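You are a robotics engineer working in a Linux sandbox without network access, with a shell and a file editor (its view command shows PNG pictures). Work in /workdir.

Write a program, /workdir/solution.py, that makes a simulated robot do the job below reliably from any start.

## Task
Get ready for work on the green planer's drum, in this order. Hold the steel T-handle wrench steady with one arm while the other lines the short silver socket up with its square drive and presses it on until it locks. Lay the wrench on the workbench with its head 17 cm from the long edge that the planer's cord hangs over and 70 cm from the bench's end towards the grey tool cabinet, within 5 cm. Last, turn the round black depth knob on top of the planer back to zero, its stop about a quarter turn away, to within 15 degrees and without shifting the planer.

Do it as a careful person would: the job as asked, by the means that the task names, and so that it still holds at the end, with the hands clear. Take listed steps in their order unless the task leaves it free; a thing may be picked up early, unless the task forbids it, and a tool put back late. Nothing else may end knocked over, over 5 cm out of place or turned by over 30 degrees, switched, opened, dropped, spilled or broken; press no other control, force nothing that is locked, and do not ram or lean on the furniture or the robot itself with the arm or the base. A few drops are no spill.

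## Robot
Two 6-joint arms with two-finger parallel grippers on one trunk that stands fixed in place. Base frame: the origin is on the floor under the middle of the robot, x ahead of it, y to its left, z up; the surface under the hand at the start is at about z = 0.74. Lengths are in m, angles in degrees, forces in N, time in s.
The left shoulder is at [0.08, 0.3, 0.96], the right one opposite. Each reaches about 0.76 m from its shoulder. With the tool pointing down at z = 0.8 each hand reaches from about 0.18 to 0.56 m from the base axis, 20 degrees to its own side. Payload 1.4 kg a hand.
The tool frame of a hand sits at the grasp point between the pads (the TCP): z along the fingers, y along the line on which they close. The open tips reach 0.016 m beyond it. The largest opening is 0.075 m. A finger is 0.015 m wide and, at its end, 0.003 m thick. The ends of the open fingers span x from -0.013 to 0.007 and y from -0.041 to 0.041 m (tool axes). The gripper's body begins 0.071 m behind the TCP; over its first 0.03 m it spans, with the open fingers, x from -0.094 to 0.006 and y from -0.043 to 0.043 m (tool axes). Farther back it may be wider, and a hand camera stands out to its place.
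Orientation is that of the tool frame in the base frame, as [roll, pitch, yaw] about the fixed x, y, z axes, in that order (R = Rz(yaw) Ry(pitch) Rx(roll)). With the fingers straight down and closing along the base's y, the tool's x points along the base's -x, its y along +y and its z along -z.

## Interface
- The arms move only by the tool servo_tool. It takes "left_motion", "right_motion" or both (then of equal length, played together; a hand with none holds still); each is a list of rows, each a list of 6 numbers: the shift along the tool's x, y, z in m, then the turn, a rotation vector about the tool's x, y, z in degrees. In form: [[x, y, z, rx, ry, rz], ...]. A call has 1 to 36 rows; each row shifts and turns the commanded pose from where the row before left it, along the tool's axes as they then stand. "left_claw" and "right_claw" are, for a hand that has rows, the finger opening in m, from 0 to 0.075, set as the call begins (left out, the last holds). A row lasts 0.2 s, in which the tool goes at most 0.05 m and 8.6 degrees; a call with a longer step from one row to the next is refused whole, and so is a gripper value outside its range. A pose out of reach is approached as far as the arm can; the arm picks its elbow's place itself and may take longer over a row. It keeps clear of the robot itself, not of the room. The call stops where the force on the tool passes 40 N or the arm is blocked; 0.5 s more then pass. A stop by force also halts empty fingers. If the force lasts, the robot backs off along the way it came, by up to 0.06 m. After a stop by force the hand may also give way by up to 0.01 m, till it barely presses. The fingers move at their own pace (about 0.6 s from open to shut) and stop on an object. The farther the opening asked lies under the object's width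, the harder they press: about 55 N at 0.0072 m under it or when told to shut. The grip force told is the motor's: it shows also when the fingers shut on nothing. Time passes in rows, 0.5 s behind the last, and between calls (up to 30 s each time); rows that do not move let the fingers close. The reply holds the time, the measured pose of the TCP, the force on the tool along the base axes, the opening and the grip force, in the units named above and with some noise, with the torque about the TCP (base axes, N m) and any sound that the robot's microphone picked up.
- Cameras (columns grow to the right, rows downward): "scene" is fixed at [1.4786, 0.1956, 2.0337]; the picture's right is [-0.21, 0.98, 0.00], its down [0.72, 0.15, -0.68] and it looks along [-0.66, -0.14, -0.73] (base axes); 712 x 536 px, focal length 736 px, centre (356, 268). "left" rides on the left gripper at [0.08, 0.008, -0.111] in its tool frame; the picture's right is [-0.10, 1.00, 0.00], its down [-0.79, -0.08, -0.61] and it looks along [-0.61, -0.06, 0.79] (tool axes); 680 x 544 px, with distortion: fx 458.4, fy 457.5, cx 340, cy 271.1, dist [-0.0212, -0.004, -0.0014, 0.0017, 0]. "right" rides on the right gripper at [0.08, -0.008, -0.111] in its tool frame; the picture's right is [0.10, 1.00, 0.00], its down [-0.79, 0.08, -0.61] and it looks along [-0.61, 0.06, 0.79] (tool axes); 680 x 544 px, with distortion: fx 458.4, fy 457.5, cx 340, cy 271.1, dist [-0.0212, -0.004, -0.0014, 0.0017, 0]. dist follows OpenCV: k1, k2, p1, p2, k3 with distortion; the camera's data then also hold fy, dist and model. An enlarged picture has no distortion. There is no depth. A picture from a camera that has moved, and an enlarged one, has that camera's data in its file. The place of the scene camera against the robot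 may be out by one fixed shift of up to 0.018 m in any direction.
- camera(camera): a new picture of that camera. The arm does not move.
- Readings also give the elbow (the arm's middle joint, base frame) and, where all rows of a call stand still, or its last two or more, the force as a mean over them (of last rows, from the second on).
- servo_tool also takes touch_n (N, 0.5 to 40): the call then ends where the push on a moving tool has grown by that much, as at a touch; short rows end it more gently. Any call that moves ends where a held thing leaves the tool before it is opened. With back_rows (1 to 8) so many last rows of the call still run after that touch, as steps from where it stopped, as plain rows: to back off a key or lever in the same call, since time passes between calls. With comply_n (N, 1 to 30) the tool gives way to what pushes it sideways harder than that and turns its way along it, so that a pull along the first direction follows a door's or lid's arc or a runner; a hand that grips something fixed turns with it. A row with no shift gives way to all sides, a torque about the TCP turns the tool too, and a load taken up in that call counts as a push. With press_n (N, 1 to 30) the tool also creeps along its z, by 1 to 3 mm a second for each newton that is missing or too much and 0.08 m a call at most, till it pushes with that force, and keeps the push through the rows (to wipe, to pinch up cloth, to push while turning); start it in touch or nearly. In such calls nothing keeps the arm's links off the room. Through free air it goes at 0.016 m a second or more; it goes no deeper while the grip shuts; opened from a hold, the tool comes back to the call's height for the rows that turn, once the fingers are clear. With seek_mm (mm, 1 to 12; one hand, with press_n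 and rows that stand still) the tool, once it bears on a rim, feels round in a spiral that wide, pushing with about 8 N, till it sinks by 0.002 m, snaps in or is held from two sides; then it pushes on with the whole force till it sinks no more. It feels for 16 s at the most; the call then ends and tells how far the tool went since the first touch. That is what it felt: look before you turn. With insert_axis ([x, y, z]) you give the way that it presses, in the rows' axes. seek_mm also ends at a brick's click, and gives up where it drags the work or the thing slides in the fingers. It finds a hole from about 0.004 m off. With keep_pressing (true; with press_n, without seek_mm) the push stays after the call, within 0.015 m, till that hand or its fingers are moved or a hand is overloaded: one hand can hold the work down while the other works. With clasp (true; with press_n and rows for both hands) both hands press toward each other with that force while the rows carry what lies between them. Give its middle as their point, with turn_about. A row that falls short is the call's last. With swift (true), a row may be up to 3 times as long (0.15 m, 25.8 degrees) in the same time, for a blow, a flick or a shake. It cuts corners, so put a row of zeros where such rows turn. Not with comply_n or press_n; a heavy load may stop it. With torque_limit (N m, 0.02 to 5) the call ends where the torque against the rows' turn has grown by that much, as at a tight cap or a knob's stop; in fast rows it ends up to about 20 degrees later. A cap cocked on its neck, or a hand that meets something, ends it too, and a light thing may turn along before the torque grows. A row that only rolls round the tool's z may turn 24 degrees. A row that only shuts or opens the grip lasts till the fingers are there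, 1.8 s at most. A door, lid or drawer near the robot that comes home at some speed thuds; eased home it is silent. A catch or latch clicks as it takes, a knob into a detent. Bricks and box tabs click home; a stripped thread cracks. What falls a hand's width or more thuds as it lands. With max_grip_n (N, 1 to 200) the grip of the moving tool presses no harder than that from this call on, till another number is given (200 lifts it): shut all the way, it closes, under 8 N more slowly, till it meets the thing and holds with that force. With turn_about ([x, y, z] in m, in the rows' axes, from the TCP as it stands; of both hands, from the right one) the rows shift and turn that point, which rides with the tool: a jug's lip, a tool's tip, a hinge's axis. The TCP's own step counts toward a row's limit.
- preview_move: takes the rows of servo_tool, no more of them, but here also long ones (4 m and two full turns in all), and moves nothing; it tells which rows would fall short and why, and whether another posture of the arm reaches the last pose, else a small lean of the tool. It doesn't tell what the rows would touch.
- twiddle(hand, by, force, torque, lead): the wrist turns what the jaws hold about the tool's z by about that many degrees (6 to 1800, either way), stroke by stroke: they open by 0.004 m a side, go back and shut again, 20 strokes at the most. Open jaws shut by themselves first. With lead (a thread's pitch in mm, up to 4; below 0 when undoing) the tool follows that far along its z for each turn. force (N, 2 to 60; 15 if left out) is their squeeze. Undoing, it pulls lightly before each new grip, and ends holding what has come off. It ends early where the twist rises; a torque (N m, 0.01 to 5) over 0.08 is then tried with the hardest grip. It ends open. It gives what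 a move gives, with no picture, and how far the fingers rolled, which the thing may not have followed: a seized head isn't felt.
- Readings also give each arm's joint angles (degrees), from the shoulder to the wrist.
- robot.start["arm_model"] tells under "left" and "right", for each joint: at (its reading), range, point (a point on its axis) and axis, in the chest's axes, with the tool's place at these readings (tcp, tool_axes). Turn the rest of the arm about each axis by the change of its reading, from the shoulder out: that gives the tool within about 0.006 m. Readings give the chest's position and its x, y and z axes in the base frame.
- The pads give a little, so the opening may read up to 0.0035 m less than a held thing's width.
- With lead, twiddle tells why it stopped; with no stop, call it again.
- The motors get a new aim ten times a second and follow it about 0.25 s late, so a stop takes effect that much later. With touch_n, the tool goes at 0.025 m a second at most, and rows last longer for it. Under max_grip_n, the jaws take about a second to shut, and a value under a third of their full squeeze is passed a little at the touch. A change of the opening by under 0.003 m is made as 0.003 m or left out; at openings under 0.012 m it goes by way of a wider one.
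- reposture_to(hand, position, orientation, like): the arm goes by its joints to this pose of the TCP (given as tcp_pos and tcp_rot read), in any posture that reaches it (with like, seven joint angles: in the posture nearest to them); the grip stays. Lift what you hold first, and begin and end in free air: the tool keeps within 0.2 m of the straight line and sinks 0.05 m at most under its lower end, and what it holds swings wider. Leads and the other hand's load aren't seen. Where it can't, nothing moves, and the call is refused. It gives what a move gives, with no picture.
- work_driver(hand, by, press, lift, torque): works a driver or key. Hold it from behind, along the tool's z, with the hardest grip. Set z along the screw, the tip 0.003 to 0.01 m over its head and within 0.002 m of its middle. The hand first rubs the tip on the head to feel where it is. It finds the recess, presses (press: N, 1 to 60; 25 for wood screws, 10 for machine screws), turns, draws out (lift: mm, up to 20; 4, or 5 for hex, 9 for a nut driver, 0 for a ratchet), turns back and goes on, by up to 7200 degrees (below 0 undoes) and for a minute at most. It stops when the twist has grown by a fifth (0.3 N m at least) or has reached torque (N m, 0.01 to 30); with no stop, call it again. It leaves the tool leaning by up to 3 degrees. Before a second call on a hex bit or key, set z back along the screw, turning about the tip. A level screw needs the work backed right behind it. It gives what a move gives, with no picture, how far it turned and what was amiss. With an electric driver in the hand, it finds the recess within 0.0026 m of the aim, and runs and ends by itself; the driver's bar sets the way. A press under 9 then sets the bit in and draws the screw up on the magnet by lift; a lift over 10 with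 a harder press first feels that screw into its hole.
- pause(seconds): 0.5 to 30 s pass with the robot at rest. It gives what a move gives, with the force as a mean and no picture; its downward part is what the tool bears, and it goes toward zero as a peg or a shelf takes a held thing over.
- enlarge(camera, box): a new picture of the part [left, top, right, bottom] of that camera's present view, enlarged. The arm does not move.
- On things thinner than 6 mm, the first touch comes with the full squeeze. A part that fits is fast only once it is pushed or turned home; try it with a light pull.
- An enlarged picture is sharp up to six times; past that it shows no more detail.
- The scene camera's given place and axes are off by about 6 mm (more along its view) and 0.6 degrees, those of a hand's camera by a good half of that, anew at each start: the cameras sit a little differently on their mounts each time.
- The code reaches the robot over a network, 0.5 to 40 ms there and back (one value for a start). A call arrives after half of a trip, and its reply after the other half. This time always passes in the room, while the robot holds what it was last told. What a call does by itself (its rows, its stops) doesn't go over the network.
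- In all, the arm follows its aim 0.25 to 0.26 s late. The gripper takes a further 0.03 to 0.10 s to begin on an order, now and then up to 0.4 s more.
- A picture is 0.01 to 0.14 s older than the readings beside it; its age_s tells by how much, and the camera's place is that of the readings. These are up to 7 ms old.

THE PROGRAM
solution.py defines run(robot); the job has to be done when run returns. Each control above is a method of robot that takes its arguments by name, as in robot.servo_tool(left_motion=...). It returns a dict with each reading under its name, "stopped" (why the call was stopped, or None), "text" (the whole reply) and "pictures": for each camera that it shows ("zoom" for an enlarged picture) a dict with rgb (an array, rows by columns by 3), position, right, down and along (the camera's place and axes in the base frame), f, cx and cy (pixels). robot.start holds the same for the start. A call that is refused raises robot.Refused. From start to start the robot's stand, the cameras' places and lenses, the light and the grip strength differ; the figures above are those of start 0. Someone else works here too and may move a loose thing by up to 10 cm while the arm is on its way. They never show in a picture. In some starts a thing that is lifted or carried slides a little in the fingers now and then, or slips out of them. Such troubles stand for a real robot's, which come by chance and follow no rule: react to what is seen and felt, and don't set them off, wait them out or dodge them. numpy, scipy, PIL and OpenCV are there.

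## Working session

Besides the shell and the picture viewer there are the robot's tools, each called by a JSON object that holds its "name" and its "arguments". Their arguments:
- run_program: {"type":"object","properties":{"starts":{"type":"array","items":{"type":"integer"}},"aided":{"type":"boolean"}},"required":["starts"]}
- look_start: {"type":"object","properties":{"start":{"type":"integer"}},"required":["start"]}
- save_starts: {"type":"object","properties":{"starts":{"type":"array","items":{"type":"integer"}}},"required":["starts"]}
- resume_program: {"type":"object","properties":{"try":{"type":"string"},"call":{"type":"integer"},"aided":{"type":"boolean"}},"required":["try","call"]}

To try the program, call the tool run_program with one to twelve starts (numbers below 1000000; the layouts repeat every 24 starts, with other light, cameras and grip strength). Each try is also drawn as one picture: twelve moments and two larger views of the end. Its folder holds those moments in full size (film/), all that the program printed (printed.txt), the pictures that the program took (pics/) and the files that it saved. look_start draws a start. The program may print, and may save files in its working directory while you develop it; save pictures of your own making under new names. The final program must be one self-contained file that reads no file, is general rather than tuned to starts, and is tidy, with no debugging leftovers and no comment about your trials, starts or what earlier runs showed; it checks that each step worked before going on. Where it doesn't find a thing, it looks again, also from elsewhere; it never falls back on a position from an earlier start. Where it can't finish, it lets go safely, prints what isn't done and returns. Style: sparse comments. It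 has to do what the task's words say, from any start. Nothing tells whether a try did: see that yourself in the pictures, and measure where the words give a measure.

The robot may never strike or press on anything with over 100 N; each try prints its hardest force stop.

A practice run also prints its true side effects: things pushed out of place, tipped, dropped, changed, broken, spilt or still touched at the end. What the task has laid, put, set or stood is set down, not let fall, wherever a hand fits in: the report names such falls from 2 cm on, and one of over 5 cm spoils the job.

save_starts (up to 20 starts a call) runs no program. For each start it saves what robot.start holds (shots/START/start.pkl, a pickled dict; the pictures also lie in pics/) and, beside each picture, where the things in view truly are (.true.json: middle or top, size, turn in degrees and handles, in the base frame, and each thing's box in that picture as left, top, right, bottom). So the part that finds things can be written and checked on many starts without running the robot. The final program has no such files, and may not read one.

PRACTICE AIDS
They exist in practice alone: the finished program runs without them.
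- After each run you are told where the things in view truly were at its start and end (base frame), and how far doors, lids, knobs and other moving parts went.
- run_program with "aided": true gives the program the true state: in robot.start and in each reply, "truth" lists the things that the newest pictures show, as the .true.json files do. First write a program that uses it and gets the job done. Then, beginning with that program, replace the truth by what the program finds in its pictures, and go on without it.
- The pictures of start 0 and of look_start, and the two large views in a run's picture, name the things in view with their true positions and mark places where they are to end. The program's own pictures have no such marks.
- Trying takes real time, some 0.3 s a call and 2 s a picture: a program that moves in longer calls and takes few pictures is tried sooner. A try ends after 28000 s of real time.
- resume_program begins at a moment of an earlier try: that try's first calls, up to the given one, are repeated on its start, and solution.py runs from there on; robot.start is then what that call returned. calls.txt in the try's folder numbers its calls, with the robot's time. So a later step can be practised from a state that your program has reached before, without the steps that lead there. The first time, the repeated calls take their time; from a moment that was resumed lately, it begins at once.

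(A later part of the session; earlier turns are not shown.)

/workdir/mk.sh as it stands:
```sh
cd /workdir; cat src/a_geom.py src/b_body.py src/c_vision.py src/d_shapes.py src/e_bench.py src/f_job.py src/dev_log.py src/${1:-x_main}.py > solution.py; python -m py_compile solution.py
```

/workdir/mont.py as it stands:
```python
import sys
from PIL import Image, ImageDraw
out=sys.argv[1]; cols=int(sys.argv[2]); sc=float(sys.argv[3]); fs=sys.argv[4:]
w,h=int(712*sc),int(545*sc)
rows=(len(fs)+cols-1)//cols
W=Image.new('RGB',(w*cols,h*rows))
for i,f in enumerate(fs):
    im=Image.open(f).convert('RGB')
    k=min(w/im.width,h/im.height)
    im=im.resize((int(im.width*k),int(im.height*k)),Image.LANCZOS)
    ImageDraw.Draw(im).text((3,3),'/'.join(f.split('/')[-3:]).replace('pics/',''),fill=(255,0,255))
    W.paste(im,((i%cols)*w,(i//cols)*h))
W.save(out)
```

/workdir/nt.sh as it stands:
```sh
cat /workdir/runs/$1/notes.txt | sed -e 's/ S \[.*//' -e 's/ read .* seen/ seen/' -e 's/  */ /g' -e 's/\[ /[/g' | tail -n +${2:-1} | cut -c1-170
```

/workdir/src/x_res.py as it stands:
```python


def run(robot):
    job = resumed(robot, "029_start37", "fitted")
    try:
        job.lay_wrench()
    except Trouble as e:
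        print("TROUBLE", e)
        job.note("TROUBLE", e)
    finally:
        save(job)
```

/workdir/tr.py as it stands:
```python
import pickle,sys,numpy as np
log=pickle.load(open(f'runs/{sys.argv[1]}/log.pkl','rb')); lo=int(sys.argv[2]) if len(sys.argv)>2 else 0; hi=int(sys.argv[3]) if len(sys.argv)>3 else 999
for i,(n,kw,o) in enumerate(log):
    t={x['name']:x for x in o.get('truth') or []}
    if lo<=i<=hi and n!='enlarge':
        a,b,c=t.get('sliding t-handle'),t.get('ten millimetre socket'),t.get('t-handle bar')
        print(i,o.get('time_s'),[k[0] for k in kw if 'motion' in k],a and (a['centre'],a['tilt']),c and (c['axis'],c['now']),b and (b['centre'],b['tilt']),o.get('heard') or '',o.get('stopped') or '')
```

```bash
cd /workdir && sh nt.sh 031_start37; python tr.py 031_start37; python mont.py view/a.png 2 1 runs/031_start37/fit_*
```

```text
 64 137.1 spot left 0.56 [-10.4 -5.8 -12.2 3.4 0.4 1.9]
 66 140.3 spot left 0.58 [0.5 -0.8 4. 0. 0.2 0. ]
 68 144.8 regrip width 0.0119 [1.6 0.7 1. -0.3 0.4 0. ] snap
 72 156.2 carry margin 48.70
 75 161.9 spot left 0.47 [-0.6 1.6 -0.3 0.5 -0.1 -0.6]
 75 161.9 over goal [0.364 -0.002 0.753] 176 [0.02 -0.072 0.315 -0.467 -0.826 0.115]
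 79 170.3 down [0.364 -0.003 0.759] -0.007825
 84 179.0 hunt wrench 0.48 [0.353 0.013 0.751] (175.00 90.00)
 84 179.0 laid [0.092 -1.893 11. ] snap
0 125.4 [] ([0.476, 0.047, 0.946], 92) ([0.98, -0.18, -0.04], -0.0003) ([0.481, 0.077, 0.945], 92)  
1 127.1 ['l'] ([0.476, 0.047, 0.944], 92) ([0.98, -0.18, -0.04], -0.0003) ([0.481, 0.077, 0.943], 92)  
2 129.4 ['l'] ([0.476, 0.047, 0.944], 92) ([0.98, -0.18, -0.04], -0.0003) ([0.481, 0.077, 0.943], 92)  
3 134.8 ['l'] ([0.476, 0.047, 0.943], 92) ([0.98, -0.18, -0.04], -0.0003) ([0.481, 0.077, 0.942], 92)  
4 137.1 ['l'] ([0.476, 0.047, 0.943], 92) ([0.98, -0.18, -0.04], -0.0003) ([0.481, 0.077, 0.942], 92)  
6 140.3 ['l'] ([0.476, 0.047, 0.943], 92) ([0.98, -0.18, -0.04], -0.0003) ([0.481, 0.077, 0.942], 92)  
8 143.1 ['l'] ([0.476, 0.047, 0.943], 92) ([0.98, -0.18, -0.04], -0.0003) ([0.481, 0.077, 0.942], 92)  
9 144.8 ['l'] ([0.476, 0.047, 0.943], 92) ([0.98, -0.18, -0.04], -0.0004) ([0.481, 0.076, 0.942], 92)  
10 146.4 ['l', 'r'] ([0.476, 0.047, 0.943], 92) ([0.98, -0.18, -0.04], -0.0004) ([0.481, 0.076, 0.942], 92)  
11 148.1 ['r'] ([0.476, 0.047, 0.943], 92) ([0.98, -0.18, -0.04], -0.0004) ([0.481, 0.076, 0.942], 92)  
12 150.4 ['r'] ([0.476, 0.047, 0.943], 92) ([0.98, -0.18, -0.04], -0.0004) ([0.481, 0.076, 0.942], 92)  
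13 156.2 ['r'] ([0.476, 0.047, 0.943], 92) ([0.98, -0.18, -0.04], -0.0004) ([0.481, 0.076, 0.942], 92)  
14 159.9 ['l'] ([0.367, 0.016, 0.799], 80) ([1.0, -0.09, -0.02], -0.0004) ([0.37, 0.045, 0.805], 80)  
15 161.9 ['l'] ([0.369, 0.016, 0.8], 79) ([1.0, -0.09, 0.0], -0.0004) ([0.372, 0.046, 0.806], 79)  
17 165.0 ['l'] ([0.369, 0.018, 0.767], 79) ([1.0, -0.08, 0.0], -0.0004) ([0.371, 0.047, 0.773], 79)  
18 166.8 ['l'] ([0.368, 0.018, 0.761], 79) ([1.0, -0.08, 0.0], -0.0004) ([0.371, 0.048, 0.767], 79)  
19 168.6 ['l'] ([0.369, 0.017, 0.757], 79) ([1.0, -0.09, 0.0], -0.0004) ([0.372, 0.047, 0.763], 79)  
20 170.3 ['l'] ([0.369, 0.017, 0.757], 79) ([1.0, -0.09, 0.0], -0.0004) ([0.372, 0.047, 0.763], 79)  
21 172.2 ['l'] ([0.369, 0.018, 0.757], 79) ([1.0, -0.09, 0.0], -0.0004) ([0.371, 0.047, 0.763], 79)  
22 173.9 ['l'] ([0.368, 0.018, 0.751], 90) ([1.0, -0.09, 0.03], -0.0004) ([0.371, 0.048, 0.751], 90)  
23 175.1 ['l'] ([0.368, 0.018, 0.751], 90) ([1.0, -0.09, 0.03], -0.0004) ([0.371, 0.048, 0.751], 90)  
24 179.0 ['l'] ([0.368, 0.018, 0.751], 90) ([1.0, -0.09, 0.03], -0.0004) ([0.371, 0.048, 0.751], 90)  
```

View /workdir/view/a.png

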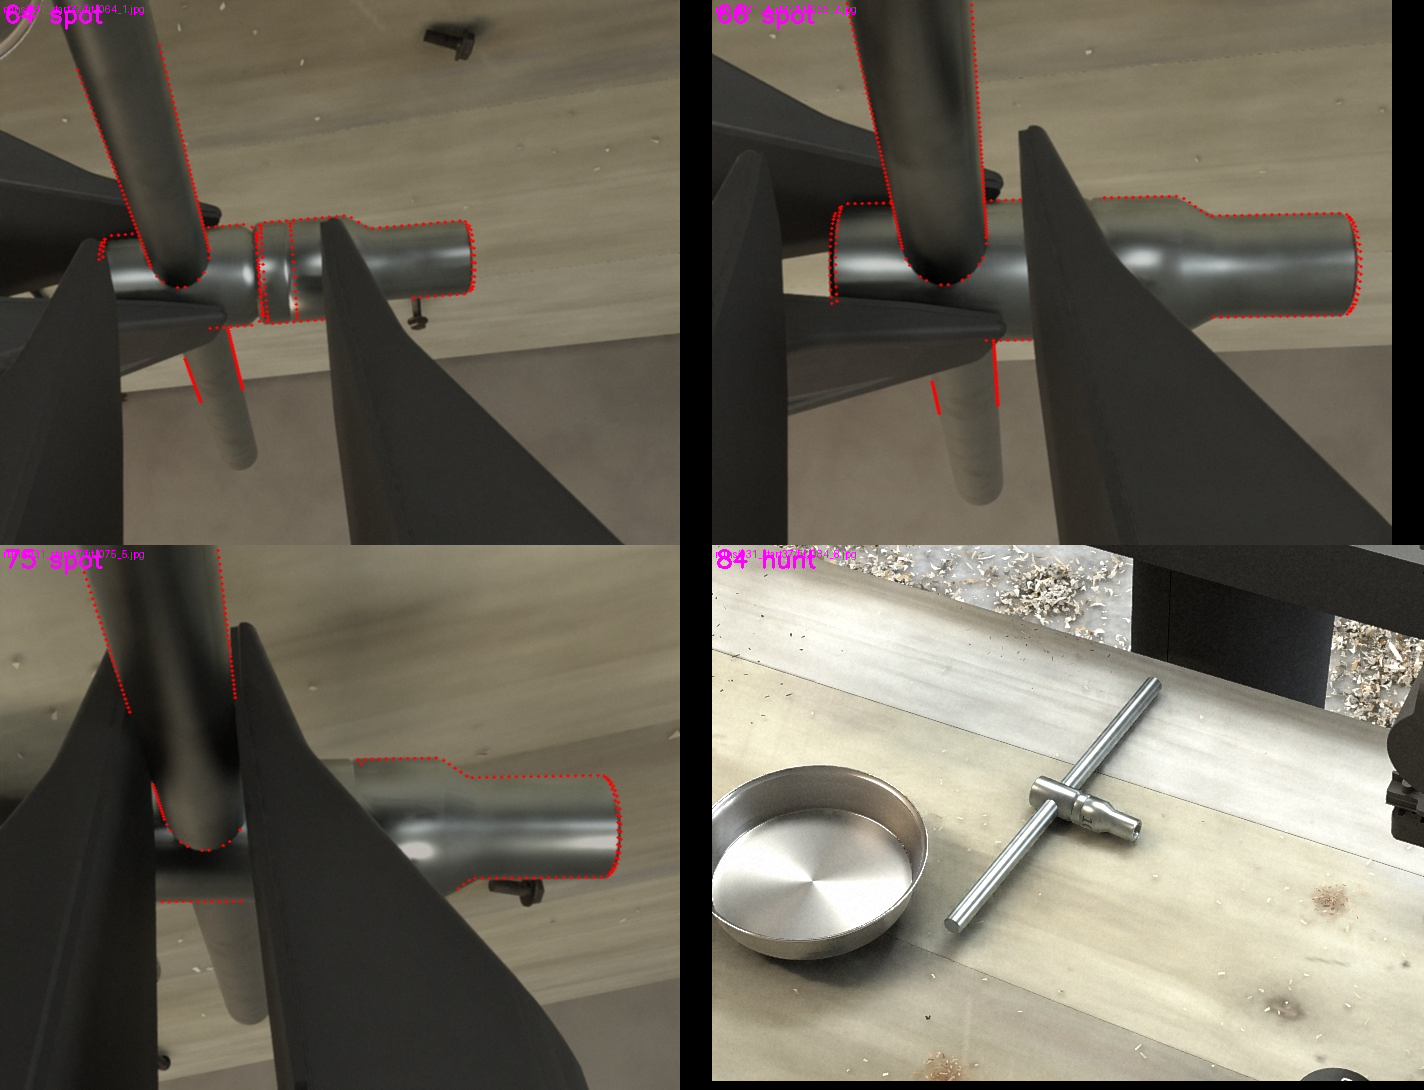

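```bash
cd /workdir && sed -i 's/    job = resumed(robot, "029_start37", "fitted")/    global ALONG\n    ALONG = 0.062\n    job = resumed(robot, "029_start37", "fitted")/' src/x_res.py && sh mk.sh x_res
```

```text
(no output)
```

{"name": "resume_program", "arguments": {"try": "029_start37", "call": 59, "aided": true}}

```text
start 37: the program ran to its end; ended at 176 s after 24 calls; force stops 0; side effects: none; picture: runs/032_start37/film.png
truly, at the start (base frame, m): sliding t-handle middle [0.493, -0.107, 0.781], turned -45.0 degrees; workbench middle top [0.5, 0.08, 0.74], turned -90.0 degrees; planer depth knob middle [0.583, 0.272, 0.814], turned to 90.0 degrees (shut 0.0, open 240.0); ten millimetre socket middle [0.42, -0.25, 0.762], turned -90.0 degrees; try square middle [0.331, 0.434, 0.744], turned 48.0 degrees; planer front shoe middle [0.583, 0.278, 0.744], slid to 0.0007 (shut 0.0, open 0.002); electric planer middle [0.575, 0.408, 0.813], turned -89.0 degrees; t-handle bar middle [0.493, -0.104, 0.788], slid to -0.0 (shut 0.115, open -0.111); steel parts dish middle [0.5, -0.1, 0.761], turned -90.0 degrees; wax tin lid middle [0.5, -0.6, 0.767], turned -90.0 degrees; wax tin middle [0.5, -0.6, 0.755], turned -90.0 degrees; clamp bolt middle [0.648, 0.099, 0.745], turned -64.0 degrees
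truly, at the end (base frame, m): sliding t-handle middle [0.367, 0.018, 0.751], turned -6.0 degrees; workbench middle top [0.5, 0.08, 0.74], turned -90.0 degrees; planer depth knob middle [0.583, 0.272, 0.814], turned to 89.9 degrees (shut 0.0, open 240.0); try square middle [0.332, 0.435, 0.744], turned 48.0 degrees; electric planer middle [0.575, 0.408, 0.813], turned -89.0 degrees; planer front shoe middle [0.583, 0.278, 0.744], slid to 0.0007 (shut 0.0, open 0.002); steel parts dish middle [0.5, -0.1, 0.761], turned -90.0 degrees; ten millimetre socket middle [0.37, 0.048, 0.751], turned -6.0 degrees; t-handle bar middle [0.364, 0.011, 0.751], slid to -0.0005 (shut 0.115, open -0.111); wax tin lid middle [0.5, -0.6, 0.767], turned -90.0 degrees; wax tin middle [0.5, -0.6, 0.755], turned -90.0 degrees; clamp bolt middle [0.648, 0.099, 0.745], turned -64.0 degrees
truly, parts that move: planer depth knob turns from 0 (shut) to 240 (open) degrees: 90 at the start, 89.9 to 90 on the way, 89.9 at the end; planer front shoe slides from 0 (shut) to 2 (open) mm: 0.7 at the start, 0.7 to 0.7 on the way, 0.7 at the end; t-handle bar slides from 115 (shut) to -111 (open) mm: -0 at the start, -0.5 to -0 on the way, -0.5 at the end
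```

```bash
cd /workdir && python tr.py 032_start37 8
```

```text
8 143.0 ['l'] ([0.476, 0.047, 0.943], 92) ([0.98, -0.18, -0.04], -0.0003) ([0.481, 0.077, 0.942], 92)  
9 144.7 ['l'] ([0.476, 0.047, 0.943], 92) ([0.98, -0.17, -0.04], -0.0003) ([0.481, 0.076, 0.942], 92)  
10 146.3 ['l', 'r'] ([0.476, 0.047, 0.943], 92) ([0.98, -0.17, -0.04], -0.0003) ([0.481, 0.076, 0.942], 92)  
11 148.0 ['r'] ([0.476, 0.047, 0.943], 92) ([0.98, -0.17, -0.04], -0.0003) ([0.481, 0.076, 0.942], 92)  
12 150.3 ['r'] ([0.476, 0.047, 0.943], 92) ([0.98, -0.17, -0.04], -0.0003) ([0.481, 0.076, 0.942], 92)  
13 156.1 ['r'] ([0.476, 0.047, 0.943], 92) ([0.98, -0.17, -0.04], -0.0005) ([0.481, 0.076, 0.942], 92)  
14 159.8 ['l'] ([0.367, 0.016, 0.798], 79) ([1.0, -0.09, -0.03], -0.0005) ([0.37, 0.046, 0.804], 79)  
15 161.8 ['l'] ([0.367, 0.017, 0.798], 79) ([1.0, -0.09, -0.02], -0.0005) ([0.37, 0.047, 0.804], 79)  
16 163.7 ['l'] ([0.368, 0.017, 0.799], 79) ([1.0, -0.08, -0.02], -0.0005) ([0.37, 0.047, 0.804], 79)  
17 165.7 ['l'] ([0.368, 0.018, 0.799], 79) ([1.0, -0.08, -0.02], -0.0005) ([0.37, 0.047, 0.804], 79)  
19 167.3 ['l'] ([0.368, 0.018, 0.799], 79) ([1.0, -0.08, -0.02], -0.0005) ([0.37, 0.047, 0.804], 79)  
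20 168.1 ['l'] ([0.368, 0.018, 0.799], 79) ([1.0, -0.08, -0.02], -0.0005) ([0.37, 0.047, 0.804], 79)  
21 169.8 ['l'] ([0.367, 0.018, 0.751], 90) ([0.99, -0.1, 0.03], -0.0005) ([0.37, 0.048, 0.751], 90)  
22 172.2 ['l'] ([0.367, 0.018, 0.751], 90) ([0.99, -0.1, 0.03], -0.0005) ([0.37, 0.048, 0.751], 90)  
23 176.1 ['l'] ([0.367, 0.018, 0.751], 90) ([0.99, -0.1, 0.03], -0.0005) ([0.37, 0.048, 0.751], 90)  
```

```bash
cd /workdir && ls && wc -l src/* && cat mk.sh && cat src/a_geom.py src/b_body.py
```

```text
__pycache__
cal.py
chk.py
dev.py
f1.py
f2.py
f3.py
f4.py
g1.py
g2.py
g3.py
g4.py
g5.py
g6.py
g7.py
g8.py
g9.py
h1.py
h2.py
h3.py
h4.py
h5.py
j1.py
j2.py
k1.py
k2.py
k3.py
k4.py
k5.py
k6.py
lg.py
m1.py
m2.py
m3.py
m4.py
mk.sh
mont.py
nt.sh
old
pics
runs
s1.py
s10.py
s11.py
s12.py
s2.py
s3.py
s4.py
s5.py
s6.py
s7.py
s8.py
s9.py
shots
solution.py
src
start0
sub.py
t1.py
t2.py
t3.py
tr.py
u1.py
u2.py
u3.py
u4.py
u5.py
u6.py
u7.py
u8.py
u9.py
view
  125 src/a_geom.py
  148 src/b_body.py
  294 src/c_vision.py
   61 src/d_shapes.py
   97 src/dev_log.py
   78 src/e_bench.py
  487 src/f_job.py
   12 src/x_exp1.py
   19 src/x_exp2.py
   16 src/x_exp3.py
   16 src/x_exp4.py
   16 src/x_main.py
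   13 src/x_res.py
 1382 total
cd /workdir; cat src/a_geom.py src/b_body.py src/c_vision.py src/d_shapes.py src/e_bench.py src/f_job.py src/dev_log.py src/${1:-x_main}.py > solution.py; python -m py_compile solution.py
import cv2
import numpy as np
from scipy.ndimage import gaussian_filter1d, maximum_filter, uniform_filter1d
from scipy.spatial import ConvexHull
from scipy.spatial.transform import Rotation

X, Y, Z = np.eye(3)
RAD = np.pi / 180
SIDE = {"left": 1, "right": -1}
OTHER = {"left": "right", "right": "left"}


# ---------------------------------------------------------------- geometry

def unit(v):
    v = np.asarray(v, float)
    return v / (np.linalg.norm(v, axis=-1, keepdims=True) + 1e-12)


def pose(R=np.eye(3), p=(0, 0, 0)):
    T = np.eye(4)
    T[:3, :3], T[:3, 3] = R, p
    return T


def shift(*p):
    return pose(p=p if len(p) == 3 else p[0])


def turn(axis, degrees):
    return pose(cv2.Rodrigues(unit(axis) * degrees * RAD)[0])


def inv(T):
    return pose(T[:3, :3].T, -T[:3, :3].T @ T[:3, 3])


def apply(T, points):
    return np.asarray(points, float) @ T[:3, :3].T + T[:3, 3]


def frame(p, z, x):
    z = unit(z)
    x = unit(x - z * (x @ z))
    return pose(np.c_[x, np.cross(z, x), z], p)


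def rotvec(T):
    return Rotation.from_matrix(T[:3, :3]).as_rotvec() / RAD


def twist(T):
    """Shift in m and rotation vector in degrees."""
    return np.r_[T[:3, 3], rotvec(T)]


def untwist(v):
    return pose(cv2.Rodrigues(np.asarray(v[3:6], float) * RAD)[0], v[:3])


def gap(A, B):
    v = twist(inv(A) @ B)
    return np.linalg.norm(v[:3]), np.linalg.norm(v[3:])


def blend(A, B, t):
    return A @ untwist(t * twist(inv(A) @ B))


def wrap(angle, period=360):
    return (angle + period / 2) % period - period / 2


def heading(v):
    return np.arctan2(v[1], v[0]) / RAD


def level(degrees):
    return np.array([np.cos(degrees * RAD), np.sin(degrees * RAD), 0])


# ---------------------------------------------------------------- arm kinematics

UPPER, FORE, FORE_BEND, LINK = 0.264, 0.2523, 13.75, 0.074
WRIST_TO_TCP = np.array([0.0442, 0, 0.1665])
Q_LOW = np.array([-148, -88, 20, -88, -88, -118])
Q_HIGH = np.array([148, 118, 175, 88, 88, 118])


def arm_root(hand):
    return np.array([0.06, 0.3 * SIDE[hand], 0.96])


def arm_chain(hand, q):
    """Tool pose, a point on each joint's axis, and the axes."""
    out, across = level(q[0]), level(q[0] + 90)
    points = [arm_root(hand), arm_root(hand) + 0.02 * out]
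    pitch = q[1] + q[2] + q[3]
    for length, a in ((UPPER, q[1]), (FORE, q[1] + q[2] - FORE_BEND), (LINK, pitch)):
        points.append(points[-1] + length * (np.sin(a * RAD) * out + np.cos(a * RAD) * Z))
    wrist = shift(points[-1]) @ turn(Z, q[0]) @ turn(Y, pitch) @ turn(X, q[4])
    axes = [Z, across, across, across, wrist[:3, 0], wrist[:3, 2]]
    return wrist @ turn(Z, q[5]) @ shift(WRIST_TO_TCP), np.array(points + points[-1:]), np.array(axes)


def joints_for(hand, T):
    """Joint angles for a tool pose, and the degrees left to the nearest limit."""
    w = apply(T, -WRIST_TO_TCP) - arm_root(hand)
    yaw = heading(w)
    M = turn(Z, -yaw)[:3, :3] @ T[:3, :3]
    pitch = np.arctan2(M[0, 2], M[2, 2]) % (2 * np.pi)
    r = np.hypot(w[0], w[1]) - 0.02 - LINK * np.sin(pitch)
    h = w[2] - LINK * np.cos(pitch)
    span = np.hypot(r, h)
    bend = np.arccos(np.clip((span ** 2 - UPPER ** 2 - FORE ** 2) / (2 * UPPER * FORE), -1, 1))
    lift = np.arctan2(r, h) - np.arctan2(FORE * np.sin(bend), UPPER + FORE * np.cos(bend))
    q = np.array([0, lift, bend, pitch - lift - bend, -np.arcsin(np.clip(M[1, 2], -1, 1)),
                  np.arctan2(M[1, 0], M[1, 1])]) / RAD + [yaw, 0, FORE_BEND, -FORE_BEND, 0, 0]
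    spare = min((q - Q_LOW).min(), (Q_HIGH - q).min()) - 1000 * max(0, span - UPPER - FORE)
    return q, spare


def tool_pose(reply, hand):
    R = Rotation.from_euler("xyz", reply[hand + "_tcp_rot"], degrees=True).as_matrix()
    return pose(R, reply[hand + "_tcp_pos"])


# ---------------------------------------------------------------- moving

STIFFNESS = np.array([80, 80, 80, 20, 20, 10]) * RAD    # N m per degree
STICTION = np.array([0.25, 0.75, 0.4, 0.45, 0.3, 0.25])  # degrees by which a joint trails its aim
OPEN = 0.075


class Trouble(Exception):
    pass


def eased(n):
    t = np.arange(1, n + 1) / n
    return t * t * (3 - 2 * t)


def yielding(hand, q, force, point):
    """Degrees by which the joints' aims must lead so that a point of the tool exerts a force."""
    T, points, axes = arm_chain(hand, q)
    return (axes * np.cross(apply(T, point) - points, force)).sum(1) / STIFFNESS


def rows_for(A, B, pace):
    distance, angle = gap(A, B)
    return int(3 + 2 * min(distance / 0.01, 1) + max(distance / 0.03, angle / 5.5) / pace)


class Body:
    """Both arms. Their soft joints rest off their aims, so the aims lead the wanted poses by friction and load."""

    def __init__(self, robot):
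        self.robot, self.reply = robot, robot.start
        self.aim = {h: self.tool(h) for h in SIDE}
        self.want, self.home = dict(self.aim), dict(self.aim)
        self.rest = {h: self.joints(h) for h in SIDE}
        self.trim = {h: np.zeros(6) for h in SIDE}
        self.lead = {h: np.zeros(6) for h in SIDE}
        self.load = {h: (0, np.zeros(3)) for h in SIDE}
        self.heard = ""
        self.views = {c: View(p) for c, p in robot.start["pictures"].items()}
        self.correction = {"scene": np.eye(4), **{h: self.calibrate(h) for h in SIDE}}
        self.mount = {h: inv(self.tool(h)) @ self.views[h].T @ self.correction[h] for h in SIDE}

    def calibrate(self, hand):
        """Corrects the given place of a hand's camera by where it sees its own fingers."""
        view, T = self.views[hand], self.tool(hand)
        fit = search(view, finger_shape(self.width(hand)), T, 0.014, [0.006] * 3 + [0.4] * 3, scales=np.linspace(0.9, 1.1, 5))
        return inv(view.T) @ T @ inv(fit.T) @ view.T if fit.score > 0.5 else np.eye(4)

    def tool(self, hand):
        return tool_pose(self.reply, hand)

    def joints(self, hand):
        return joints_for(hand, self.tool(hand))[0]

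    def width(self, hand):
        return self.reply[hand + "_grip_width"]

    def play(self, aims, **options):
        """Runs the hands through equally long lists of joint aims."""
        poses = {h: [self.aim[h]] + [arm_chain(h, q)[0] for q in path] for h, path in aims.items()}
        rows = {h: [] for h in aims}
        for i in range(len(next(iter(aims.values())))):
            n = 1 + int(max(np.max(np.divide(gap(p[i], p[i + 1]), (0.049, 8.5))) for p in poses.values()))
            for h, p in poses.items():
                parts = [blend(p[i], p[i + 1], k / n) for k in range(n + 1)]
                rows[h] += [twist(inv(a) @ b).tolist() for a, b in zip(parts, parts[1:])]
        for i in range(0, len(next(iter(rows.values()))), 36):
            self.reply = self.robot.servo_tool(**{h + "_motion": r[i:i + 36] for h, r in rows.items()}, **options)
            self.heard += str(self.reply.get("heard") or "")
            if self.reply["stopped"]:
                for h in aims:
                    self.aim[h] = self.want[h] = self.tool(h)
                    self.rest[h] = self.joints(h)
                raise Trouble("a move was stopped: " + str(self.reply["stopped"]))
        self.aim.update({h: p[-1] for h, p in poses.items()})

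    def follow(self, paths, pushes=None, **options):
        """Takes the hands through equally long lists of poses. pushes: for each pose, a force and its tool point."""
        aims = {}
        for h, path in paths.items():
            aims[h] = []
            weight, centre = self.load[h]
            for i, T in enumerate(path):
                q, spare = joints_for(h, T)
                if spare < 0:
                    raise Trouble("a pose is out of reach")
                q = q + self.trim[h] + yielding(h, q, weight * Z, centre) + (yielding(h, q, *pushes[h][i]) if pushes else 0)
                self.lead[h] = np.clip(self.lead[h] + np.clip((q - self.rest[h]) / 0.1, -1.2, 1.2), -1, 1)
                self.rest[h] = q
                aims[h].append(q + STICTION * self.lead[h])
            aims[h] += [aims[h][-1], self.rest[h] + STICTION * self.lead[h] / 2]
            self.want[h] = path[-1]
        self.play(aims, **options)

    def move(self, hand, *poses, pace=1.0, claw=None, about=np.eye(4)):
        """Straight moves of a frame that rides with the tool; poses are those of the tool."""
        path, last = [], self.want[hand]
        for T in poses:
            path += [blend(last @ about, T @ about, t) @ inv(about) for t in eased(rows_for(last, T, pace))]
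            last = T
        self.follow({hand: path}, **({} if claw is None else {hand + "_claw": claw}))

    def swing(self, hand, T, claw=None):
        """A move by the joints, for large turns of the wrist."""
        a, b = joints_for(hand, self.want[hand])[0], joints_for(hand, T)[0]
        n = max(rows_for(self.want[hand], T, 1.0), int(np.abs(b - a).max() / 6))
        path = [arm_chain(hand, a + t * (b - a))[0] for t in eased(n)]
        self.follow({hand: path}, **({} if claw is None else {hand + "_claw": claw}))

    def settle(self, hand):
        """Trims the aims until the free hand rests where it is wanted."""
        for _ in range(3):
            distance, angle = gap(self.tool(hand), self.want[hand])
            if distance < 0.0025 and angle < 1.2:
                break
            q = joints_for(hand, self.want[hand])[0]
            step = 0.75 * np.clip(q - self.joints(hand), -2, 2)
            self.trim[hand] += step
            self.follow({hand: [arm_chain(hand, q - (1 - t) * step)[0] for t in (0.1, 0.3, 0.55, 0.8, 1)]})

    def claw(self, hand, width, force=200):
        self.play({hand: [joints_for(hand, self.aim[hand])[0]] * 5}, max_grip_n=force, **{hand + "_claw": width})

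    def lower(self, hand, T):
        """Goes down to about pose T, until the bench bears what the hand holds."""
        for depth in np.arange(-0.004, 0.05, 0.006):
            self.move(hand, shift(0, 0, -depth) @ T, pace=0.4)
            if self.tool(hand)[2, 3] - self.want[hand][2, 3] > 0.004:
                return
        raise Trouble("the bench was not felt")

    def camera_pose(self, camera):
        return self.tool(camera) @ self.mount[camera] if camera in SIDE else self.views[camera].T

    def look(self, camera, points, margin):
        """An enlarged view that holds the points, with a margin in m around them."""
        whole = self.views[camera]
        whole.T = self.camera_pose(camera)
        pixels = whole.project(points)
        r = margin * whole.f / np.linalg.norm(np.asarray(points) - whole.T[:3, 3], axis=1, keepdims=True)
        low, high = (pixels - r).min(0), (pixels + r).max(0)
        half = np.clip(((high - low) / whole.size).max(), 1 / 6, 1) * whole.size / 2
        middle = np.clip((low + high) / 2, half, whole.size - half)
        box = np.r_[middle - half, middle + half].round().astype(int).tolist()
        return View(self.robot.enlarge(camera=camera, box=box)["pictures"]["zoom"], self.correction[camera])
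```

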